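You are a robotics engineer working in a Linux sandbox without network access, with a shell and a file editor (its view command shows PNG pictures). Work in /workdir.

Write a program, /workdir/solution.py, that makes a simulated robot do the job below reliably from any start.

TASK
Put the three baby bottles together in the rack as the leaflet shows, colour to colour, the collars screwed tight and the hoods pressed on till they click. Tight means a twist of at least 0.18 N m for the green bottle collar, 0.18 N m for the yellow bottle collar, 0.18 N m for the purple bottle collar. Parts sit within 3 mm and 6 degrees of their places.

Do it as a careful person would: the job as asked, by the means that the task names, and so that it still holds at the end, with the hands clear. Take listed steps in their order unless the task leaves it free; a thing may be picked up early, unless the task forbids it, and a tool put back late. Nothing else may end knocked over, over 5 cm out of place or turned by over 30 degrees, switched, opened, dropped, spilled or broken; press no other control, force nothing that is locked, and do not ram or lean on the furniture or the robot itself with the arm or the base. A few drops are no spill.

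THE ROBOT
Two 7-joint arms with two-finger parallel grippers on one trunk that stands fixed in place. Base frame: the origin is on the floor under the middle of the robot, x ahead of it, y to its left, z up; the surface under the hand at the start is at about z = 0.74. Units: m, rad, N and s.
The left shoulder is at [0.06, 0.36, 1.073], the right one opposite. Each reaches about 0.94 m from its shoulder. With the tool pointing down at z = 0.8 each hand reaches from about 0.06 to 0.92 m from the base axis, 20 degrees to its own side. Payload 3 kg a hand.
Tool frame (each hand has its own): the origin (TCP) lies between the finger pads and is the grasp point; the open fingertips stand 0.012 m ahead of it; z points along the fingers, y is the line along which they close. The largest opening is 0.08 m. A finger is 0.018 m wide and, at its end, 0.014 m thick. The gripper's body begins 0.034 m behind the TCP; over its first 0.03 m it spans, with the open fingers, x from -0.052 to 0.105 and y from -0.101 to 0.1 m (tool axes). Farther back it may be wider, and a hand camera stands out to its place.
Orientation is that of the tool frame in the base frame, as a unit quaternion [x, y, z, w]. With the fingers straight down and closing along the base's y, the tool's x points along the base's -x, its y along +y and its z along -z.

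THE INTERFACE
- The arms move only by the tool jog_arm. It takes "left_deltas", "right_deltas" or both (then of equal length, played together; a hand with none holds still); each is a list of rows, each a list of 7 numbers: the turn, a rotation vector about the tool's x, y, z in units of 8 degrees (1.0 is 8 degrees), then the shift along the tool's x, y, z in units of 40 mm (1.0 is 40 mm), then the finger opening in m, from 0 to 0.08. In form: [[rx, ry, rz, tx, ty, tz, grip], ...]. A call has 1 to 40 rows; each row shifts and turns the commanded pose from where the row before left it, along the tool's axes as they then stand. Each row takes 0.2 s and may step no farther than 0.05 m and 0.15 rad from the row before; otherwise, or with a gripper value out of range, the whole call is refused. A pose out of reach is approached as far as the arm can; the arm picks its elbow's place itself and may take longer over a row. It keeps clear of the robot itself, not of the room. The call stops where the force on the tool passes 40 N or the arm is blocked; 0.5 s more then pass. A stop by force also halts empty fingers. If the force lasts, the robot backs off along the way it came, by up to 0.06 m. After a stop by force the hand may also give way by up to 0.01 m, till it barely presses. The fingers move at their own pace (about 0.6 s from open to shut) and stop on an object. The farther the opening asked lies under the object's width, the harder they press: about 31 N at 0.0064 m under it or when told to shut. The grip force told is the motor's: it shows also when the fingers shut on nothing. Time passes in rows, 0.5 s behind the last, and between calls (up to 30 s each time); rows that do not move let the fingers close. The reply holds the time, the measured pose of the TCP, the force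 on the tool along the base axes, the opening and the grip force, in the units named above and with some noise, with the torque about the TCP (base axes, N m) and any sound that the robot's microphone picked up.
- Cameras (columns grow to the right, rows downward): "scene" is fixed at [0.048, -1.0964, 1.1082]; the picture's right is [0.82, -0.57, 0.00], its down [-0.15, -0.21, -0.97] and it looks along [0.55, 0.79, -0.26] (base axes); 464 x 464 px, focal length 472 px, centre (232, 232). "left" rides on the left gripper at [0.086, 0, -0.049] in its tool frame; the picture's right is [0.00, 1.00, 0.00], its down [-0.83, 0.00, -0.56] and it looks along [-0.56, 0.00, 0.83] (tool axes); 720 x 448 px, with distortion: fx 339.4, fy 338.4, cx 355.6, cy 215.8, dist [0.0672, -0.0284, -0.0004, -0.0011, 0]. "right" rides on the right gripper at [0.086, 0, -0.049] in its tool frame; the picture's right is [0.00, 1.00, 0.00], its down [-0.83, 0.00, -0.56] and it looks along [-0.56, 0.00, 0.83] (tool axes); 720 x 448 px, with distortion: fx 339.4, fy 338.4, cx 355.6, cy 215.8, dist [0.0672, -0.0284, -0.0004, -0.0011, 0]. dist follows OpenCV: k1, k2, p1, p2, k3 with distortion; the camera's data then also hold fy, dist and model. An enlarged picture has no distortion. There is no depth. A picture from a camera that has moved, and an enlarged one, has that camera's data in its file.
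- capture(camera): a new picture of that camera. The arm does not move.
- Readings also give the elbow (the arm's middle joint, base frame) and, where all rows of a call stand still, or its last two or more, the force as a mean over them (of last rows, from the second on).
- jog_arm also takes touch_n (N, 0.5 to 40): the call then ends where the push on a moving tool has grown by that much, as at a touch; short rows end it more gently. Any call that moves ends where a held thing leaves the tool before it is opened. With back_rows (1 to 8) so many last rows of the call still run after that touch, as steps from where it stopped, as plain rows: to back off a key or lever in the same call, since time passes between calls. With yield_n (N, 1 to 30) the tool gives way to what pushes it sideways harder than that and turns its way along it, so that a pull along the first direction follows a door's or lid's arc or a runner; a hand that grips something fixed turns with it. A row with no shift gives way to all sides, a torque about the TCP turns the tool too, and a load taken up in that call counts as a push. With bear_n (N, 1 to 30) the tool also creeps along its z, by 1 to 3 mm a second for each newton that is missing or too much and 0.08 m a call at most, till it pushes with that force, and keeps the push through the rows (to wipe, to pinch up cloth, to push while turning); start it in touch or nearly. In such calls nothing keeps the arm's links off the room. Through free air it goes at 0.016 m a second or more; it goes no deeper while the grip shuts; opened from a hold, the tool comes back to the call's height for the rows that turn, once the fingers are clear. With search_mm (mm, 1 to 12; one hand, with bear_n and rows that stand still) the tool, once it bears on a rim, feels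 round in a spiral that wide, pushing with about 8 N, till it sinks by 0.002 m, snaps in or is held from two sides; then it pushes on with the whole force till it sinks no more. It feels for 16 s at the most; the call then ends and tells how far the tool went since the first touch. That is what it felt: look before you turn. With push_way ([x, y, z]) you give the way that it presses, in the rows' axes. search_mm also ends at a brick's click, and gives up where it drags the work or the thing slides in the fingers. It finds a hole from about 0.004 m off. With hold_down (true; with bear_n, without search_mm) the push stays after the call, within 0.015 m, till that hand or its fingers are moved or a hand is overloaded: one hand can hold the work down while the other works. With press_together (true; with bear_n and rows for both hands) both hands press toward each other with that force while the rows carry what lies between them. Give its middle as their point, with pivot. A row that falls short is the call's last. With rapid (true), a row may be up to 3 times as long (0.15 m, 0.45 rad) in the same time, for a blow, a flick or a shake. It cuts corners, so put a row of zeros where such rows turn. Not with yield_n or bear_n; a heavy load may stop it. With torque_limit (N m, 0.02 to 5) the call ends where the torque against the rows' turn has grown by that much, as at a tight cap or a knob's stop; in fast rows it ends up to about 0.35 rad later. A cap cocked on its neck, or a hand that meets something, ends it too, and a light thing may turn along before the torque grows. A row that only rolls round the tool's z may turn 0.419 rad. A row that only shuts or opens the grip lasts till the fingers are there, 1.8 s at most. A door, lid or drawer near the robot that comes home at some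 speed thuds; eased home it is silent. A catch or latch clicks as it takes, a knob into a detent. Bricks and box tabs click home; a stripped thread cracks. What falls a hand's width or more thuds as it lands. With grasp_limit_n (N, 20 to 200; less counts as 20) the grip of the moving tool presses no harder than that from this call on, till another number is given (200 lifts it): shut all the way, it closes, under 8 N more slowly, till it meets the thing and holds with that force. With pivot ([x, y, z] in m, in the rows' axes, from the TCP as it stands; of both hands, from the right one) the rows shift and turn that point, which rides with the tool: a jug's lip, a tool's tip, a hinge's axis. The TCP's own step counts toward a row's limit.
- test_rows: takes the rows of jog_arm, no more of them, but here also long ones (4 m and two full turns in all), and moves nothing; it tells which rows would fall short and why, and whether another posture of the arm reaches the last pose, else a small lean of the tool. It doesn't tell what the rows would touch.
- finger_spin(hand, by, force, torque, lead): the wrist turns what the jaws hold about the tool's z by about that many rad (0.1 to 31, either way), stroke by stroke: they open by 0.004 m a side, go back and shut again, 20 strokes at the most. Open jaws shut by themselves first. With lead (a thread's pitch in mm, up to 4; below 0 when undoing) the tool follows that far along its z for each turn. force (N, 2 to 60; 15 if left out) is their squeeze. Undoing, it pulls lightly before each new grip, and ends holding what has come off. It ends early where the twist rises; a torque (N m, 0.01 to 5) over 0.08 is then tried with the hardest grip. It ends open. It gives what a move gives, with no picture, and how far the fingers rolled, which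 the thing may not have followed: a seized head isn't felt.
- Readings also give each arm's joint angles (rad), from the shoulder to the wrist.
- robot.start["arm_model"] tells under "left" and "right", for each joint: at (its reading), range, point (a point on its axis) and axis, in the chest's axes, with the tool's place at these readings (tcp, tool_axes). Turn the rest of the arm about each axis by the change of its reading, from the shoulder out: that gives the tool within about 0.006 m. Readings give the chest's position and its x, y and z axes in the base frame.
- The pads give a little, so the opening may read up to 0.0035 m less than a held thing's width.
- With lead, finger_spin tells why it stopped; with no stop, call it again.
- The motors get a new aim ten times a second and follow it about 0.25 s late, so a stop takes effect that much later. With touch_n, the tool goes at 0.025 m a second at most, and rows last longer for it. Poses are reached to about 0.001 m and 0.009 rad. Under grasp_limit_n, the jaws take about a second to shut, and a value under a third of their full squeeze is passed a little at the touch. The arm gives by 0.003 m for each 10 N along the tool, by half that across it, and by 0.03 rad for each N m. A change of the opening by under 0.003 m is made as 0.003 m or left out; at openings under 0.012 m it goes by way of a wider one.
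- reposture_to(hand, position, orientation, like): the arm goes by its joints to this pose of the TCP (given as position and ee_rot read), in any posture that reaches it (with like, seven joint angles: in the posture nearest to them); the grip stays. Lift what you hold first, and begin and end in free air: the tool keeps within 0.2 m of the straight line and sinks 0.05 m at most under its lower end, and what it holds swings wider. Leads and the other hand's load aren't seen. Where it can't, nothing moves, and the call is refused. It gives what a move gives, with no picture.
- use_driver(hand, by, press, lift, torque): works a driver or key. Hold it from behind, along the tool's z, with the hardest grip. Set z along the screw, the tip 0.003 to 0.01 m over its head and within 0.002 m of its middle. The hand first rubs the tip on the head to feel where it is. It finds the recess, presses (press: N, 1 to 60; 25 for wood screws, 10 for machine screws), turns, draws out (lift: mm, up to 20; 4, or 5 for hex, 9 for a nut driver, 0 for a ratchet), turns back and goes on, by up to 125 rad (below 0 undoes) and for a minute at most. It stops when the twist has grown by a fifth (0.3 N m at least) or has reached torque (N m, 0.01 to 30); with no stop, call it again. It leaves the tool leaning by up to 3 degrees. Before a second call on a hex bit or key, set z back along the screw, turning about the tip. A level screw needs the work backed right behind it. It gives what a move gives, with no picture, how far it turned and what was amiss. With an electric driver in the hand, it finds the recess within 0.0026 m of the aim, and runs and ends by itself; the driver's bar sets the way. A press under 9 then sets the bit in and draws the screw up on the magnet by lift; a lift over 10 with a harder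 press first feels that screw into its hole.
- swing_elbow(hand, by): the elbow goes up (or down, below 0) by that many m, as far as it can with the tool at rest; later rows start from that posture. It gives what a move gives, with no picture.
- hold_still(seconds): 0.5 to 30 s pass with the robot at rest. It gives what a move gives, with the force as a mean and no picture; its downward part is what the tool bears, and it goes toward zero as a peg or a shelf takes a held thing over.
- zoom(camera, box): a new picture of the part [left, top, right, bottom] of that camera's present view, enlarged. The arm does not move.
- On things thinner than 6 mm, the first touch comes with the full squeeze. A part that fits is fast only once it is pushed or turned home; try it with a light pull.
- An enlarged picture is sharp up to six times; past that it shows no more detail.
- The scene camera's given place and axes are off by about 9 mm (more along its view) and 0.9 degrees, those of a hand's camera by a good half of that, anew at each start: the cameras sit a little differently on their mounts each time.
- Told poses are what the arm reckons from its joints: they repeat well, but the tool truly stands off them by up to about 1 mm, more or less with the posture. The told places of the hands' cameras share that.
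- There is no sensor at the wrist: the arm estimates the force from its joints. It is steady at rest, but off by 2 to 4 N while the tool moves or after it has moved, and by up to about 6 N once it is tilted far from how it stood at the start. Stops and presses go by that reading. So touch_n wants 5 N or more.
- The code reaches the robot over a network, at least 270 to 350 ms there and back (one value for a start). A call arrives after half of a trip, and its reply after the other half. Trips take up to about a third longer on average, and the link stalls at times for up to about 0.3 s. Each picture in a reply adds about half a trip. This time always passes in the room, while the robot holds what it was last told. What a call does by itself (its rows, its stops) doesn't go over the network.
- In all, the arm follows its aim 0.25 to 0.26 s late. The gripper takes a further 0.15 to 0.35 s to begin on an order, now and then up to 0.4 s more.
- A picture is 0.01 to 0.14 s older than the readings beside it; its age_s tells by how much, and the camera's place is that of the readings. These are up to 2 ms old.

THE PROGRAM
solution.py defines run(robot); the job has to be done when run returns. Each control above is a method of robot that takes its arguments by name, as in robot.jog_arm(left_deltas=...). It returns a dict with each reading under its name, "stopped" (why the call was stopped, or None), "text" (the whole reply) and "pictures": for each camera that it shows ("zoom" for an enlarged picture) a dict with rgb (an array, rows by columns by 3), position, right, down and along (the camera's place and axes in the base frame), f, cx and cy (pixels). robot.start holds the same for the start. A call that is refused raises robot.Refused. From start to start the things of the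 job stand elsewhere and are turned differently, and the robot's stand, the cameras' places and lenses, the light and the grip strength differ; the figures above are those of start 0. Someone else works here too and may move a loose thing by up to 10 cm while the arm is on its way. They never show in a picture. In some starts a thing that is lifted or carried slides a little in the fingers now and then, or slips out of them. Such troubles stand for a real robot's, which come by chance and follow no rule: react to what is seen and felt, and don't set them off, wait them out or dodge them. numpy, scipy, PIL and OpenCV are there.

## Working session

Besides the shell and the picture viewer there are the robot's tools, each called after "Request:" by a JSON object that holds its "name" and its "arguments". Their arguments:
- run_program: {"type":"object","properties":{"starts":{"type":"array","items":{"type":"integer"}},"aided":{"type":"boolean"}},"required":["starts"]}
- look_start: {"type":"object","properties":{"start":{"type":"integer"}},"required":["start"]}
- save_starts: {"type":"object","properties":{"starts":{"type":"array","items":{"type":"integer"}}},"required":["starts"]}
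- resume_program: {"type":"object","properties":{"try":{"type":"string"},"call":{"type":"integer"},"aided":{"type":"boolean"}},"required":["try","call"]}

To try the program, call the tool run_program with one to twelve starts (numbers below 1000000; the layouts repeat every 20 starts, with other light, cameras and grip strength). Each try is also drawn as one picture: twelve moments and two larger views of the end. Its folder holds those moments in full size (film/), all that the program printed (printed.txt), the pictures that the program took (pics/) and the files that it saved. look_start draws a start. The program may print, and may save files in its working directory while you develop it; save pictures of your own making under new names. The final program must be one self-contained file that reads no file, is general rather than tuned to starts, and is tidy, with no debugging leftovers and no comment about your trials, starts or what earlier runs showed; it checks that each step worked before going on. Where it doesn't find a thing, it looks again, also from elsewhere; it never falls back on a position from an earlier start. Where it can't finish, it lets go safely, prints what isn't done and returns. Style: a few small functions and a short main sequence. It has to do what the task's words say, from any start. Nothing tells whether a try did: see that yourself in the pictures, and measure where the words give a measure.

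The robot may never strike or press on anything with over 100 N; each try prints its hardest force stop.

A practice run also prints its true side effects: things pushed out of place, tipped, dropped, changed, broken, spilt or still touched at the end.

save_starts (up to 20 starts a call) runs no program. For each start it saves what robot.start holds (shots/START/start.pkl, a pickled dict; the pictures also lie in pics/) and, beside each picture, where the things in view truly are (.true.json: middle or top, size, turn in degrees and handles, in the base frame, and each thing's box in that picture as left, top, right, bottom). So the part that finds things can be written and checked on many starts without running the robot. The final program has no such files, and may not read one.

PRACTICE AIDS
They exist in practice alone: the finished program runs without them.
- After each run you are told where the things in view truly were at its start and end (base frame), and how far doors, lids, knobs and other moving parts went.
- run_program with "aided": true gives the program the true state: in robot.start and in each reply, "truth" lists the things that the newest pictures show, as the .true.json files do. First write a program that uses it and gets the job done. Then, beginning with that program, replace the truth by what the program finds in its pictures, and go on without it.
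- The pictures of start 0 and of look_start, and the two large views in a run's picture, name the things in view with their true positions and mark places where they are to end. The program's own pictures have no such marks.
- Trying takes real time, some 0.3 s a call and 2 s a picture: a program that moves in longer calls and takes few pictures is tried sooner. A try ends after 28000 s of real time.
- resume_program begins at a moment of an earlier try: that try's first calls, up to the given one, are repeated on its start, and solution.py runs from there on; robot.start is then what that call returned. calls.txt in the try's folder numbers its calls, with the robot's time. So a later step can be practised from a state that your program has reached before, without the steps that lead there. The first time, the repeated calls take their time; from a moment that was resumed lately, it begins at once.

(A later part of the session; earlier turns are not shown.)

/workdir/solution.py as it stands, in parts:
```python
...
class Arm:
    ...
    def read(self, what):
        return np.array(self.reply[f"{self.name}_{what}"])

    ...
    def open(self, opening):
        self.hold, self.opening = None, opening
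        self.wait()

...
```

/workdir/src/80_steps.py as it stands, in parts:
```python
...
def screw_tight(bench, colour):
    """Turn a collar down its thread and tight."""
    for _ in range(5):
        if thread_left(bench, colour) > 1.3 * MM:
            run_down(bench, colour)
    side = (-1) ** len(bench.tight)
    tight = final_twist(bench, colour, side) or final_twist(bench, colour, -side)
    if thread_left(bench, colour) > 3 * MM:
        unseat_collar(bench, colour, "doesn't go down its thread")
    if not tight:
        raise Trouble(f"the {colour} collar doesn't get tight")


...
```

```bash
cd /workdir && cat src/90_main.py src/70_job.py; cat dev/hook.py
```

```text
# ---------------------------------------------------------------- the job

def free_hands(bench):
    """Put down whatever is still held."""
    for arm in bench.arms:
        if arm.hold and arm.grips():
            put_down(bench, arm)
        elif arm.hold:
            bench.lose(arm.hold.part)
            arm.open(arm.hold.opening)
        arm.ease_off()


def add_part(bench, kind, colour):
    """Fit a part to a bottle, or else bring it to where the fitter can take it as it needs."""
    def candidates():
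        return [part for part in bench.loose if part.kind == kind and part.colour in (colour, "blue", "beige")]

    if not candidates():
        bench.search(candidates)
    if not candidates():
        raise Trouble(f"no {kind} for the {colour} bottle is to be seen")
    arm, seat = bench.fitter, bench.seats[colour]
    perched = [part for part in candidates() if bench.under(part) == colour and part.lean() < 30 * DEG]
    for part in perched:
        part.pose, part.askew = upright_on(seat, part, -way_to(part, seat, 0)[2] / MM), False
    bench.park(but=arm)
    hold = first_in_reach(*(grasps(arm, part, bench.relief(without=part), True, bench.tried)
                            for part in perched or candidates()))
    if not hold or (not perched and (len(bench.tried) % 4 == 3 or (hold.cost > AWKWARD and not bench.tried))):
        pass_over(bench, candidates())
    elif perched:
        arm.opening = hold.opening
        bench.travel(arm, hold.stance + UP * HOVER)
        take(bench, hold)
        settle(bench, colour)
    else:
        pick(bench, hold)
        put_on(bench, colour)


def advance(bench, colour):
    """Set right what has gone wrong before, then get on with the next step of the leaflet for one bottle."""
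    free_hands(bench)
    if bench.missing() and bench.last_seen is not None and not bench.sweeps:
        bench.search(lambda: not bench.missing())
    done = bench.progress(colour)
    if done < 2:
        make_room(bench)
    if done == 4.5:
        screw_tight(bench, colour)
        align_handles(bench, colour)
        bench.tight.add(colour)
    else:
        add_part(bench, ORDER[int(done)], colour)


def assemble(bench):
    """Take each step on all three bottles before the next; screw a collar as soon as it is on."""
    tries = Counter()
    while steps := [step for step in ((bench.progress(colour), colour) for colour in COLOURS)
                    if step[0] < len(ORDER) and tries[step] < 14]:
        step = min(steps, key=lambda step: (int(step[0]), tries[step] // 5))
        tries[step] += 1
        try:
            advance(bench, step[1])
        except Trouble as trouble:
            print(f"Trouble: {trouble}")


def run(robot):
    bench = Bench(robot)
    LOG("start", bench)
    try:
        bench.survey()
        bench.study_rack()
        LOG("survey", bench)
        assemble(bench)
    except (Trouble, robot.Refused) as trouble:
        print(f"Trouble: {trouble}")
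    for step in (free_hands, free_hands, Bench.park):
        with suppress(Trouble, robot.Refused):
            step(bench)
    for colour in COLOURS:
        if bench.progress(colour) < len(ORDER):
            print(f"Not done: the {colour} bottle, from its {ORDER[int(bench.progress(colour))]} on")


# ---------------------------------------------------------------- the table and what is on it

class Bench:
    """What is known about the table, and the moves that depend on it."""

    def __init__(self, robot):
        self.arms = [Arm(robot, name) for name in ("left", "right")]
        self.fitter = self.rack = self.safe_area = None
        self.fixtures, self.loose, self.seats, self.tight = [], [], {}, set()
        self.stacks = {colour: [] for colour in COLOURS}
        self.tried = []        # tool poses at which the present part has been taken or missed
        self.last_seen = None  # where a part has just gone missing
        self.sweeps = 0        # searches of the whole table that were in vain

    def parts(self):
        return self.loose + [part for stack in self.stacks.values() for part in stack]

    def things(self):
        return self.fixtures + self.parts()

    def missing(self):
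        return list((Counter(PARTS) - Counter((part.kind, part.colour) for part in self.parts())).elements())

    def progress(self, colour):
        """How many steps are done on a bottle; screwing the collar counts as half a step."""
        return len(self.stacks[colour]) - 0.5 * (len(self.stacks[colour]) == 5 and colour not in self.tight)

    def lose(self, part):
        self.loose.remove(part)
        self.last_seen = part.middle()[:2]

    def under(self, part):
        """The colour of the place in the rack that a part is over, if any."""
        return next((colour for colour, seat in self.seats.items()
                     if np.linalg.norm((part.middle() - seat[:3, 3])[:2]) < 0.015), None)

    def inside(self, points):
        """How far points are within the part of the table that things were found on."""
        return np.array([cv2.pointPolygonTest(self.safe_area, tuple(point[:2]), True) for point in points])

    def move_seat(self, colour, change):
        self.seats[colour] = change @ self.seats[colour]
        for part in self.stacks[colour]:
            part.pose = change @ part.pose

    def relief(self, without, *others):
        """The relief without one part, the bottle that it is over, and any others."""
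        left_out = [without, *others] + self.stacks.get(self.under(without), [])
        return Relief([thing for thing in self.things() if thing not in left_out])

    def finished_bottles(self):
        """The room that the bottles will take up in the rack."""
        return [Thing(kind, colour, seat @ shift(z=HANDLING[kind].seat * MM) @ turn(z=np.pi / 2))
                for colour, seat in self.seats.items() for kind in ("bottle", "ring", "hood")]

    def park(self, but=None):
        for arm in self.arms:
            if arm is not but and (np.linalg.norm(arm.stance() - arm.home) > 0.05 or arm.wound_up()):
                self.travel(arm, arm.home)

    def travel(self, arm, goal):
        """Go to a stance over the top of everything on the way, with the other arm out of the way."""
        if goal is not arm.home:
            self.park(but=arm)
        arm.unwind()
        start, points, load = arm.stance(), hand_points(WIDE_OPEN), arm.hold and arm.hold.part
        if load:
            points = np.vstack([points, Thing(load.kind, None, arm.hold.grip).corners()])
        relief = Relief([thing for thing in self.things() if thing is not load])
        floor = max([TABLE] + [part.top() for part in self.loose if not load])
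        path = np.linspace(start, goal, 3 * int(np.linalg.norm((goal - start) * [1, 1, 0, 0.1, 0.1, 0.1]) / 0.042) + 4)
        hands = [moved(tool_pose(stance), points) for stance in path]
        rises = [max(0, relief.depth(hand) + 0.012, floor - hand[:, 2].min() + 0.012) for hand in hands]
        heights = maximum_filter1d(path[:, 2] + rises, 7)
        path[:, 2] = np.minimum(np.maximum.accumulate(heights), np.maximum.accumulate(heights[::-1])[::-1])
        arm.move(*path[::3], goal)

    def look_from_above(self, arm, place, yaw):
        stance = stance_at((place[0] - 0.1 * np.cos(yaw), place[1] - 0.1 * np.sin(yaw), HIGH), yaw, -15 * DEG)
        for _ in range(12):
            stance[3] = np.clip(stance[3], *arm.yaw_range(stance) + [0.3, -0.3])
            if arm.strain(stance) > 0.4:
                stance[:2] += 0.15 * (arm.shoulder[:2] + [0.45, 0] - stance[:2])
        with suppress(FellShort):
            self.travel(arm, stance)
        if not arm.hold and arm.opening < WIDE_OPEN:
            arm.open(WIDE_OPEN)
        view = arm.look()
        if arm.hold:
            view.hide(arm.hold.part)
        return view

    def look_round(self, arm, place):
        """Three pictures of a place from above, from new sides after each search in vain."""
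        ahead = heading(place[:2] - arm.shoulder[:2]) + wrapped(self.sweeps * 25 * DEG, 70 * DEG)
        return [self.look_from_above(arm, place, ahead + angle * DEG) for angle in (70, 0, -70)]

    def fit_all(self, views, reaches, doubt=0.01):
        """Find how the cameras sit on their mounts, along with the places of all that they show."""
        unknowns = {thing: freedom(thing, doubt) for thing in self.things() if thing.kind != "leaflet"}
        fit(views, {**unknowns, **{view.eye: (None, MOUNT_SPREAD) for view in views}}, reaches)

    def find_rack(self, views):
        for spread in (0, 0.3, 0.55):
            for arm in self.arms:
                views.append(self.look_from_above(arm, (0.6, arm.side * (0.08 + spread)), 0))
            rack, score = find_fixture("rack", views, [])
            if score > 0.4:
                return rack
        raise Trouble("the rack is nowhere to be seen")

    def survey(self):
        """Find the rack, the other fixtures and the parts."""
        for arm in self.arms:
            arm.move(arm.stance() + UP * max(0, HIGH - arm.stance()[2]))
        views = []
        centre = self.find_rack(views).middle()
        self.fitter = min(self.arms, key=lambda arm: np.linalg.norm(arm.shoulder - centre))
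        for arm in sorted(self.arms, key=lambda arm: arm is self.fitter):
            for ahead, aside, yaw in ((-0.03, 0.36, 0), (0.1, 0.36, -80), (0.05, 0.33, 70)):
                views.append(self.look_from_above(arm, centre[:2] + [ahead, arm.side * aside], arm.side * yaw * DEG))
        self.take_stock(views)
        if self.missing():
            self.search(lambda: not self.missing())
        self.safe_area = cv2.convexHull(np.float32([thing.middle()[:2] for thing in self.things()]))

    def take_stock(self, views):
        for kind in FIXTURES:
            fixture, score = find_fixture(kind, views, self.fixtures)
            if score > 0.3 or kind == "rack":
                self.fixtures.append(fixture)
        self.rack = self.fixtures[0]
        for sure, any_way in ((0.75, False), (0.7, False), (0.55, False), (0.6, True)):
            self.fit_all(views, (8, 5, 3))
            for arm in self.arms:
                arm.eye.blur = 17
            self.loose += find_parts(self.missing(), views, self.things(), sure, any_way)
        self.fit_all(views, (3, 2))

    def study_rack(self):
        """From close above the rack, refine the fitter's camera and tell each hole's colour by its tag."""
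        arm, views, centre = self.fitter, [], self.rack.middle()
        low, high = arm.yaw_range(centre)
        for yaw in np.linspace(low + 0.15, high - 0.15, 4):
            with suppress(FellShort):
                self.travel(arm, stance_at((*centre[:2], TABLE + 0.2), yaw))
            views.append(arm.look())

        def tag_score(choice):
            tags = moved(choice[0], box((-43,), HOLES, (30,)))
            return sum(view.sample(view.paint[colour] * view.open, view.project(tag[None, None])[0]).item()
                       for view in views for tag, colour in zip(tags, choice[1]))

        self.rack.pose, colours = max(product(either_way(self.rack), permutations(COLOURS)), key=tag_score)
        if tag_score((self.rack.pose, colours)) < 4:
            raise Trouble("the rack's tags can't be read")
        self.fit_all(views, (8, 4, 2), doubt=2 * MM)
        arm.eye.blur = 9
        self.seats = {colour: self.rack.pose @ shift(0, y * MM, 8 * MM) for colour, y in zip(colours, HOLES)}

    def follow_rack(self):
        """Look for the rack again, in case it has been moved with all that is in it."""
        rack, score = find_fixture("rack", self.look_round(self.fitter, self.rack.middle()), [])
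        pose = max(either_way(rack), key=lambda pose: pose[:3, 0] @ self.rack.pose[:3, 0])
        if score > 0.3 and np.abs(rack.corners().mean(axis=0) - self.rack.corners().mean(axis=0)).max() > 4 * MM:
            for colour in COLOURS:
                self.move_seat(colour, pose @ np.linalg.inv(self.rack.pose))
            self.rack.pose = pose

    def review(self, views, sure=0.8, any_way=False):
        """Follow up parts that are missing or have been moved."""
        gone = [part for part in self.loose if absent(part, views)]
        wanted = self.missing() + [(part.kind, part.colour) for part in (gone if any_way else self.loose)]
        for new in find_parts(wanted, views, [thing for thing in self.things() if thing not in gone], sure, any_way):
            twins = [part for part in self.loose if (part.kind, part.colour) == (new.kind, new.colour)
                     and (part.askew or np.linalg.norm(part.middle() - new.middle()) < 0.14)]
            if (new.kind, new.colour) in self.missing():
                self.loose.append(new)
            elif twins:
                twin = min(twins, key=lambda part: (part not in gone, np.linalg.norm(part.middle() - new.middle())))
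                twin.pose, twin.askew = new.pose, new.askew

    def search(self, found):
        """Look for missing parts from above until found(): where one was last seen, then all over the table."""
        centre = self.rack.middle()[:2]
        places = [] if self.last_seen is None else [self.last_seen]
        places += sorted((centre + offset for offset in ((-0.15, 0), (-0.1, -0.45), (0.15, -0.4), (0.15, 0.4), (-0.1, 0.4))),
                         key=lambda place: np.linalg.norm(place - (places + [centre])[0]))
        for place in places:
            arm = min(self.arms, key=lambda arm: np.linalg.norm(arm.shoulder[:2] - place) - 0.15 * (arm is self.fitter))
            self.review(self.look_round(arm, place), max(0.55, 0.72 - 0.09 * self.sweeps), any_way=True)
            if found():
                self.last_seen, self.sweeps = None, 0
                return
        self.sweeps += 1


# ======== practice only ========
import pickle, time, traceback
np.set_printoptions(precision=1, suppress=True, linewidth=200)
class Spy:
    def __init__(s, robot): s.r, s.start, s.n, s.clock, s.truth, s.Refused, s.t0 = robot, robot.start, 0, 0, [], robot.Refused, time.time()
    def __getattr__(s, name):
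        def call(**k):
            r = getattr(s.r, name)(**k); s.n += 1; s.clock = r.get('clock', s.clock)
            if name == 'capture': s.truth = r.get('truth', [])
            extra = [l for l in r['text'].split('\n') if l.startswith(('heard', 'search')) or 'first touch' in l]
            if name == 'test_rows' and 'fall short' in r['text']: out('  test', r['text'][:170])
            if r['stopped'] or extra:
                h = 'left' if 'left_deltas' in k else 'right'
                out('  STOP' if r['stopped'] else '  note', str(r['stopped']).replace('the force on the tool changed by as much as was asked', 'touch').split(';')[0][:120], [e[:200] for e in extra], {a: b for a, b in k.items() if 'deltas' not in a and a != 'push_way'}, r.get(h + '_position'), r.get(h + '_ft_force'), r.get(h + '_gripper_width'))
            return r
        return call
SPY = BENCH = None; NV = 0
LOGF = open('log.txt', 'w')
def out(*a): print(f'[{SPY.n} {SPY.clock:.0f}s]', *a, file=LOGF, flush=True)
_print = print
def print(*a, **k):
    if 'file' not in k and SPY: out('PRINT', *a)
    _print(*a, **k)
def terr(t):
    c = [x for x in SPY.truth if t.kind in x['name'] and (t.kind != 'bottle' or 'baby' in x['name']) and (t.colour in x['name'] or t.kind in ('teat', 'straw'))]
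    if not c: return ''
    x = min(c, key=lambda x: np.linalg.norm(t.middle() - x['centre']))
    return f"err {(t.middle() - x['centre']) * 1000} tilt {np.degrees(np.arccos(min(1, t.pose[2, 2]))):.1f}/{x.get('tilt', 0)}" + (f" yaw {np.degrees(heading(t.pose[:3, 0])):.1f}/{x['yaw']}" if t.kind == 'ring' else '')
_look = Arm.look
def look(arm):
    v = _look(arm); v.n = SPY.n; v.truth = SPY.truth
    v.meta = dict(hand=arm.name, tool=arm.tool(), width=float(arm.read('gripper_width')), eye=arm.eye.pose, blur=arm.eye.blur, truth=SPY.truth, things=[(t.kind, t.colour, t.pose.copy(), t.askew) for t in BENCH.things()],
                  load=arm.hold and (arm.hold.part.kind, arm.hold.part.colour, arm.hold.part.pose), seats=dict(BENCH.seats), tags=[])
    VIEWS[v.n] = v.meta
    return v
VIEWS = {}
_move = Arm.move
def move(arm, *stances):
    try: _move(arm, *stances)
    except Trouble as t:
        if not isinstance(t, Dropped): out('  SHORT', arm.name, 'goal', stances[-1][:3] * 1000, np.degrees(stances[-1][3:]), 'at', arm.stance()[:3] * 1000, np.degrees(arm.stance()[3:]), arm.reply[arm.name + '_joint angles'], arm.reply['text'][:300].replace('\n', ' | '))
        raise
Arm.move = move
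Arm.look = look
def LOG(tag, *a):
    global BENCH
    if tag == 'start': BENCH = a[0]; return
    for v in a:
        if isinstance(v, View): v.meta['tags'].append((tag, a[0].kind, a[0].colour, a[0].pose))
    sup = lambda: 'sup %.2f seen %.2f' % a[1].support(a[0]) + f' pic {a[1].n}'
    if tag == 'survey':
        out('survey', len(BENCH.loose), BENCH.missing(), [(f.kind, f.pose[:2, 3] * 1000) for f in BENCH.fixtures], [(m.eye.pose[:3, 3] * 1000, np.degrees(Rotation.from_matrix(m.eye.pose[:3, :3]).as_rotvec()) * 10) for m in BENCH.arms], 'real %.0f' % (time.time() - SPY.t0))
    elif tag in ('follow', 'axis', 'handles'): out(tag, a[0], a[0].middle() * 1000, sup(), terr(a[0]))
    elif tag in ('picked', 'passed'): out(tag, a[0].part, 'ASKEW' * a[0].part.askew, a[1].name, a[1].read('position') * 1000, np.degrees(a[1].stance()[3:]), 'slant %.0f open %.0f cost %.1f w %.1f' % (np.degrees(upright_tilt(a[0].grip)), a[0].opening * 1000, a[0].cost, 1000 * a[1].read('gripper_width')))
    elif tag == 'sight': pass
    elif tag == 'aim': out(tag, a[0], 'off', a[2] * 1000, 'sup %.2f seen %.2f' % a[3:5], f'pic {a[1].n}', terr(a[0]) if a[0].colour else '', '| load', terr(BENCH.fitter.hold.part) if BENCH.fitter.hold else '')
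    elif tag == 'grip':
        m, g1, g0 = a[:3]; T = m.tool(); t = m.hold.part; L = [0, 0, HANDLING[t.kind].lead * MM]; d = (moved(g1, L) - moved(g0, L)) * 1000
        out(tag + (' SLID' if np.linalg.norm(d) > 1.3 else ''), t, d, 'lean %.1f' % np.degrees(upright_tilt(g1) - upright_tilt(g0)), 'sup %.2f/%.2f' % a[3:5], f'pic {SPY.n}', terr(Thing(t.kind, t.colour, T @ g1)), '| before', terr(Thing(t.kind, t.colour, T @ g0)), np.degrees(m.stance()[3:]))
    elif tag in ('entry', 'depth'): out(tag, a[2] * 1000, 'F', a[1].read('ft_force'))
    elif tag == 'inspect': out(tag, a[0], 'off', a[2] * 1000, sup(), terr(a[0]))
    elif tag == 'stroke': out(tag, a[0], 'turned %.0f' % np.degrees(a[2] - a[1].stance()[3]), np.round(np.array(a[3]) * 100), 'left %.1f' % a[4], a[1].read('position') * 1000, a[1].read('ft_force'), 'w %.1f' % (1000 * a[1].read('gripper_width')))
    else: out(tag, *a)
_run = run
def run(robot):
    global SPY
    SPY = Spy(robot)
    try: _run(SPY)
    except Exception: out(traceback.format_exc()); raise
    finally:
        out('end real %.0f cpu %.0f' % (time.time() - SPY.t0, time.process_time())); pickle.dump(VIEWS, open('views.pkl', 'wb'))
```

```bash
cd /workdir && sed -i 's/if thread_left(bench, colour) > 1.3 \* MM:/if thread_left(bench, colour) > 1.6 * MM:/' src/80_steps.py && ./mk.sh && python -c "import ast;ast.parse(open('solution.py').read())" && cp -r src /tmp/src_v3b && cat dev/sm.py && cat src/60_plan.py
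```

```text
1729 solution.py
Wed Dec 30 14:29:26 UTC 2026
import sys,re,glob,numpy as np
for d in sorted(glob.glob(f'/workdir/runs/{sys.argv[1]}_*')):
    try: L=open(d+'/log.txt').read().split('\n')
    except FileNotFoundError: print(d,'no log');continue
    tw=[round(np.mean([float(x) for x in m.group(1).split()])) for l in L if 'stroke' in l for m in [re.search(r'turned \S+ \[([^\]]+)\]',l)] if m]
    print('==',d[14:],'twists',tw,'passes',sum('passed' in l for l in L),'tests',sum('  test' in l for l in L),'retry',sum(' depth ' in l for l in L)-15,[l for l in L if 'end real' in l])
    for l in L:
        if re.search('PRINT|SHORT|SLID|Traceback|Error|ASKEW|FAULT',l) or ('STOP' in l and 'touch [' not in l): print('  ',l[:int(sys.argv[2]) if len(sys.argv)>2 else 150])


# ---------------------------------------------------------------- ways to hold a part

@dataclass
class Handling:
    """In mm and N: where the pads take a part and how it goes on, by heights above the bottle's foot."""
    pads: float           # height of the pads' middle on the part
    widths: tuple         # between which the jaws stop on it
    openings: tuple       # of the jaws as they come and go: roomy, and narrow
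    lead: float           # height on the part of the rim that has to find its way
    entry: float          # the part's foot when that rim arrives
    seat: float           # the part's foot when it is in place
    leeway: float = 3     # by how much the hand may stop short of that
    sway: float = 0       # radius of the circles that help it past an edge
    closing: float = 0    # the opening asked to hold it
    squeeze: float = 200
    soft: bool = False
    depth: float = 3      # how far out along the fingers the pads' middle lies
    run_in: float = 8     # the last stretch to it, which goes along the fingers
    dip: float = 0        # of the loosened jaws, to get them off it
    steady: float = 30    # the lean in degrees from which it safely falls back onto its foot


HANDLING = {"bottle": Handling(109, (32, 39), (60, 46), 0, 22, 0, steady=20),
            "ring": Handling(47, (48, 53), (72, 61), 44, 74, 54, depth=1.7, run_in=28, dip=3, steady=12),
            "straw": Handling(89.5, (9, 13), (48, 24), 73, 50, 32.5),
            "teat": Handling(13, (16, 30), (52, 44), 0, 131, 120, leeway=6, sway=1.5, closing=17, soft=True),
            "collar": Handling(14, (40, 49), (66, 56), 0, 122, 111, leeway=1.3, sway=1.5),
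            "hood": Handling(22, (40, 49), (66, 56), 0, 124, 116, squeeze=20, soft=True)}
ORDER = list(HANDLING)
HOVER = 0.06
MOST_TILT, MOST_BANK = 55 * DEG, 20 * DEG
AWKWARD = 3  # the cost of a hold from which it pays to move the part first


@dataclass(eq=False)
class Hold:
    """The jaws on a part, and a stance in which an arm might take or leave it so."""
    cost: float
    grip: np.ndarray      # the part's pose in the tool frame
    opening: float
    widths: tuple
    fits: bool            # whether the part can go onto a bottle in this hold
    swing: float = 0      # by how much the shutting jaws turn the part into line
    part: Thing = None
    arm: Arm = None
    stance: np.ndarray = None
    sight: tuple = None   # how the camera saw the part when the jaws had shut

    def __lt__(self, other):
        return self.cost < other.cost


@cache
def hand_points(opening):
    """Points on the faces of the hand that look along the fingers."""
    half = opening / 2 / MM
    faces = [(-9, 9, half + 14, 12), (-10, 10, half + 19, -2), (-11, 11, half + 27, -16), (-19, 19, 101, -34),
             (-52, -30, 17, -45), (75, 110, 13, -49), (30, 75, 6, -68), (-45, 45, 100, -108), (-80, 80, 80, -170)]
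    return np.vstack([box(np.linspace(x0, x1, int((x1 - x0) / cell) + 2), np.linspace(-y, y, int(2 * y / cell) + 2), (z,))
                      for x0, x1, y, z in faces for cell in [6 if z > -60 else 20]])


def upright_tilt(grip):
    """The tilt of the tool at which a held part stands upright."""
    return np.arctan2(-grip[0, 2], -grip[2, 2])


def lowered(kind, grip, tilt, spot=(0, 0), yaw=0.0):
    """The stance in which a held part touches the table at a spot."""
    held = Thing(kind, None, tool_pose(stance_at((0, 0, 0), yaw, tilt)) @ grip)
    return stance_at((*(spot - held.middle()[:2]), TABLE - held.corners()[:, 2].min()), yaw, tilt)


def put_down_tilts(kind, grip):
    """The tool's tilt at which a held part rests on the table the usual way, and the nearest that the hand has room for."""
    ideal = min((wrapped(upright_tilt(grip) + sign * RESTS[kind][0][1] * DEG) for sign in (-1, 1)), key=abs)
    for tilt in np.linspace(np.clip(ideal, -MOST_TILT, MOST_TILT), 0, 15):
        if moved(tool_pose(lowered(kind, grip, tilt)), hand_points(0.02))[:, 2].min() > TABLE + 2.5 * MM:
            break
    return ideal, tilt


@dataclass
class Pads:
    """In mm and degrees: one place for the pads on a part."""
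    point: tuple          # between them, on the part
    depth: float          # how far out along the fingers that lies
    openings: tuple
    widths: tuple
    cost: float = 0
    fits: bool = False
    swing: float = 0
    spins: tuple = tuple(np.arange(0, 360, 7.5))  # the turns about the part's axis that will do


def pad_places(kind, slant):
    """Where the pads can take a part with the fingers at a slant to its axis."""
    handling, angle = HANDLING[kind], slant * DEG
    usual = Pads((0, 0, handling.pads), handling.depth, handling.openings, handling.widths, 0.2 * (slant != 0), slant == 0)
    if kind == "straw":
        if abs(slant) < 85:
            knob = handling.pads + 12 * np.cos(angle) + 9 * abs(np.sin(angle))
            yield replace(usual, point=(0, 0, knob), depth=0, cost=abs(slant - 40) * DEG, fits=abs(slant) <= 50)
        for height, swing in product((44, 30, 22), (0, -35, 35, -60, 60)) if abs(slant) >= 60 else ():
            if height + abs(swing) < 85:
                openings = (abs(swing) * 0.8 + 8,) if swing else (36, 18)
                yield Pads((0, 0, height), 9, openings, (4, 8), 1.5 - height / 88 + abs(swing) / 35, swing=swing)
    elif kind == "ring":
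        for skew in (0, -15, 15, -30, 30) if abs(slant) <= 45 else ():
            yield replace(usual, cost=abs(skew) / 30, spins=(skew, skew + 180))
        for side, spin in product((-1, 1), (-90, 90)) if abs(slant) >= 55 else ():
            yield Pads((side * 49, -6 * np.sign(spin * slant), 21), 3, (18, 14), (3.5, 9), spins=(spin,))
    elif kind != "bottle" or abs(slant) <= 95:
        yield usual
        if abs(slant) > 45:
            yield replace(usual, depth=8, cost=0.8)
        if abs(slant) >= 55 and kind == "bottle":
            yield Pads((0, 0, 74), 8, (78, 68), (52, 58), cost=0.3)


@cache
def holds_on(kind):
    """All ways to hold a kind of part, and for each the tool's pose in the part's frame."""
    holds = []
    for slant in range(-180, 180, 5):
        for pads in pad_places(kind, slant):
            hand, point = shift(z=pads.depth * MM) @ turn(y=slant * DEG - np.pi), shift(*np.multiply(pads.point, -MM))
            grips = [hand @ turn(z=-spin * DEG) @ point for spin in pads.spins]
            ideal, tilt = put_down_tilts(kind, grips[0])
            cost = pads.cost + 0.3 * abs(tilt) + ((ideal - tilt) / (HANDLING[kind].steady * DEG)) ** 2
            holds += [Hold(cost + extra, grip, opening * MM, pads.widths, pads.fits, pads.swing * DEG)
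                      for grip in grips for opening, extra in zip(pads.openings, (0, 0.4))]
    return holds, np.linalg.inv([hold.grip for hold in holds])


# ---------------------------------------------------------------- room for the hand

MARGINS = np.array([3, 6, 10, 16, 25]) * MM


class Relief:
    """Height map of some things on the table, widened by each of the MARGINS."""
    CELL, CORNER, SIZE = 2.5 * MM, np.array([-0.05, -1.2]), (560, 960)

    def __init__(self, things):
        self.top = np.zeros(self.SIZE, np.float32)
        pieces = [moved(thing.pose, piece) for thing in things for _, group in SHAPES[thing.kind] for piece in group]
        for piece in sorted(pieces, key=lambda piece: piece[:, 2].max()):
            outline = cv2.convexHull(np.column_stack(self.cells(piece)[::-1]))
            cv2.fillConvexPoly(self.top, outline, float(piece[:, 2].max()))
        sizes = 2 * np.round(MARGINS / self.CELL).astype(int) + 1
        self.widened = [np.maximum(TABLE + min(margin / 4, 2 * MM), min(margin, 8 * MM) +
                                   cv2.dilate(self.top, cv2.getStructuringElement(cv2.MORPH_ELLIPSE, (size, size))))
                        for margin, size in zip(MARGINS, sizes)]

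    def cells(self, points):
        cells = np.round((points[:, :2] - self.CORNER) / self.CELL)
        return tuple(np.clip(cells, 0, np.subtract(self.SIZE, 1)).astype(np.int32).T)

    def depth(self, points):
        """How deep points dip into the widest relief; below 0 if they are clear of it."""
        return np.max(self.widened[-1][self.cells(points)] - points[:, 2])

    def room(self, points):
        """How far points are from the nearest thing, as seen from above."""
        return cv2.distanceTransform(np.uint8(self.top == 0), cv2.DIST_L2, 5)[self.cells(points)] * self.CELL

    def has_room(self, thing):
        """Whether a thing on the table stays well clear of all else."""
        return self.widened[3][self.cells(thing.corners())].max() < TABLE + 5 * MM

    def clearance(self, stance, opening):
        """The widest margin that the hand keeps at a stance, and on its way straight down to it."""
        points = moved(tool_pose(stance), hand_points(opening))
        cells = self.cells(points)
        return next((margin for margin, top in zip(MARGINS[::-1], self.widened[::-1]) if np.all(top[cells] < points[:, 2])), 0)


def ranked(holds, relief):
    """Of holds in the order of their cost, those that the arm reaches clear of the relief, the best first."""
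    rated = []
    for hold in holds:
        while rated and rated[0].cost < hold.cost + 0.2 + 8 * MM / MARGINS[-1]:
            yield heapq.heappop(rated)
        clearance = relief.clearance(hold.stance, hold.opening)
        for turns in (-1, 0, 1) if clearance else ():
            stance = np.array([*hold.stance[:3], wrapped(hold.stance[3]) + 2 * np.pi * turns, *hold.stance[4:]])
            strain = hold.arm.strain(stance)
            if strain < np.inf and hold.arm.strain(stance + UP * HOVER) < np.inf:
                heapq.heappush(rated, replace(hold, cost=hold.cost + strain + 8 * MM / clearance, stance=stance))
    yield from sorted(rated)


def swung(tools, angles):
    """Tool poses, each turned by an angle about the vertical through its fingertips."""
    turns, tips = np.tile(np.eye(4), (len(tools), 1, 1)), tools @ [0, 0, 9 * MM, 1]
    turns[:, :3, :3] = Rotation.from_rotvec(np.outer(angles, [0, 0, 1])).as_matrix()
    turns[:, :, 3] += tips - np.einsum("nij,nj->ni", turns, tips)
    return turns @ tools


def grasps(arm, part, relief, to_fit=False, tried=()):
    """The holds in which an arm can take a part, the best first. Those like a tool pose already tried come late."""
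    holds, tools = holds_on(part.kind)
    tools = swung(part.pose @ tools, [hold.swing for hold in holds])
    slope, bank = np.arccos(np.clip(-tools[:, 2, 2], -1, 1)), np.arcsin(np.clip(abs(tools[:, 2, 1]), 0, 1))
    costs = [hold.cost for hold in holds] + 0.5 * slope + 3 * bank
    for old in tried:
        alike = (tools[:, :3, 1] @ old[:3, 1]) ** 2 + ramp(tools[:, :3, 2] @ old[:3, 2], np.cos(20 * DEG), 1)
        costs += 0.7 * alike * (np.linalg.norm(tools[:, :3, 3] - old[:3, 3], axis=1) < 0.012)
    possible = (slope < MOST_TILT + DEG) & (bank < MOST_BANK)
    possible &= [not to_fit or (hold.fits and not part.askew) for hold in holds]
    roomy = (k for k in np.argsort(costs)
             if possible[k] and (not holds[k].swing or relief.has_room(replace(part, pose=tools[k] @ holds[k].grip))))
    return ranked((replace(holds[k], cost=costs[k], part=part, arm=arm, stance=stance_of(tools[k])) for k in roomy), relief)


def first_in_reach(*rankings):
    """The best hold whose stance the robot finds no fault with, or None."""
    failed = []
    for hold in heapq.merge(*rankings):
        if len(failed) < 15 and all(np.linalg.norm((hold.stance - old) * [10, 10, 10, 1, 1, 1]) > 0.2 for old in failed):
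            if hold.arm.reaches(hold.stance + UP * 2 * HOVER, hold.stance):
                return hold
            failed.append(hold.stance)
    return None
```

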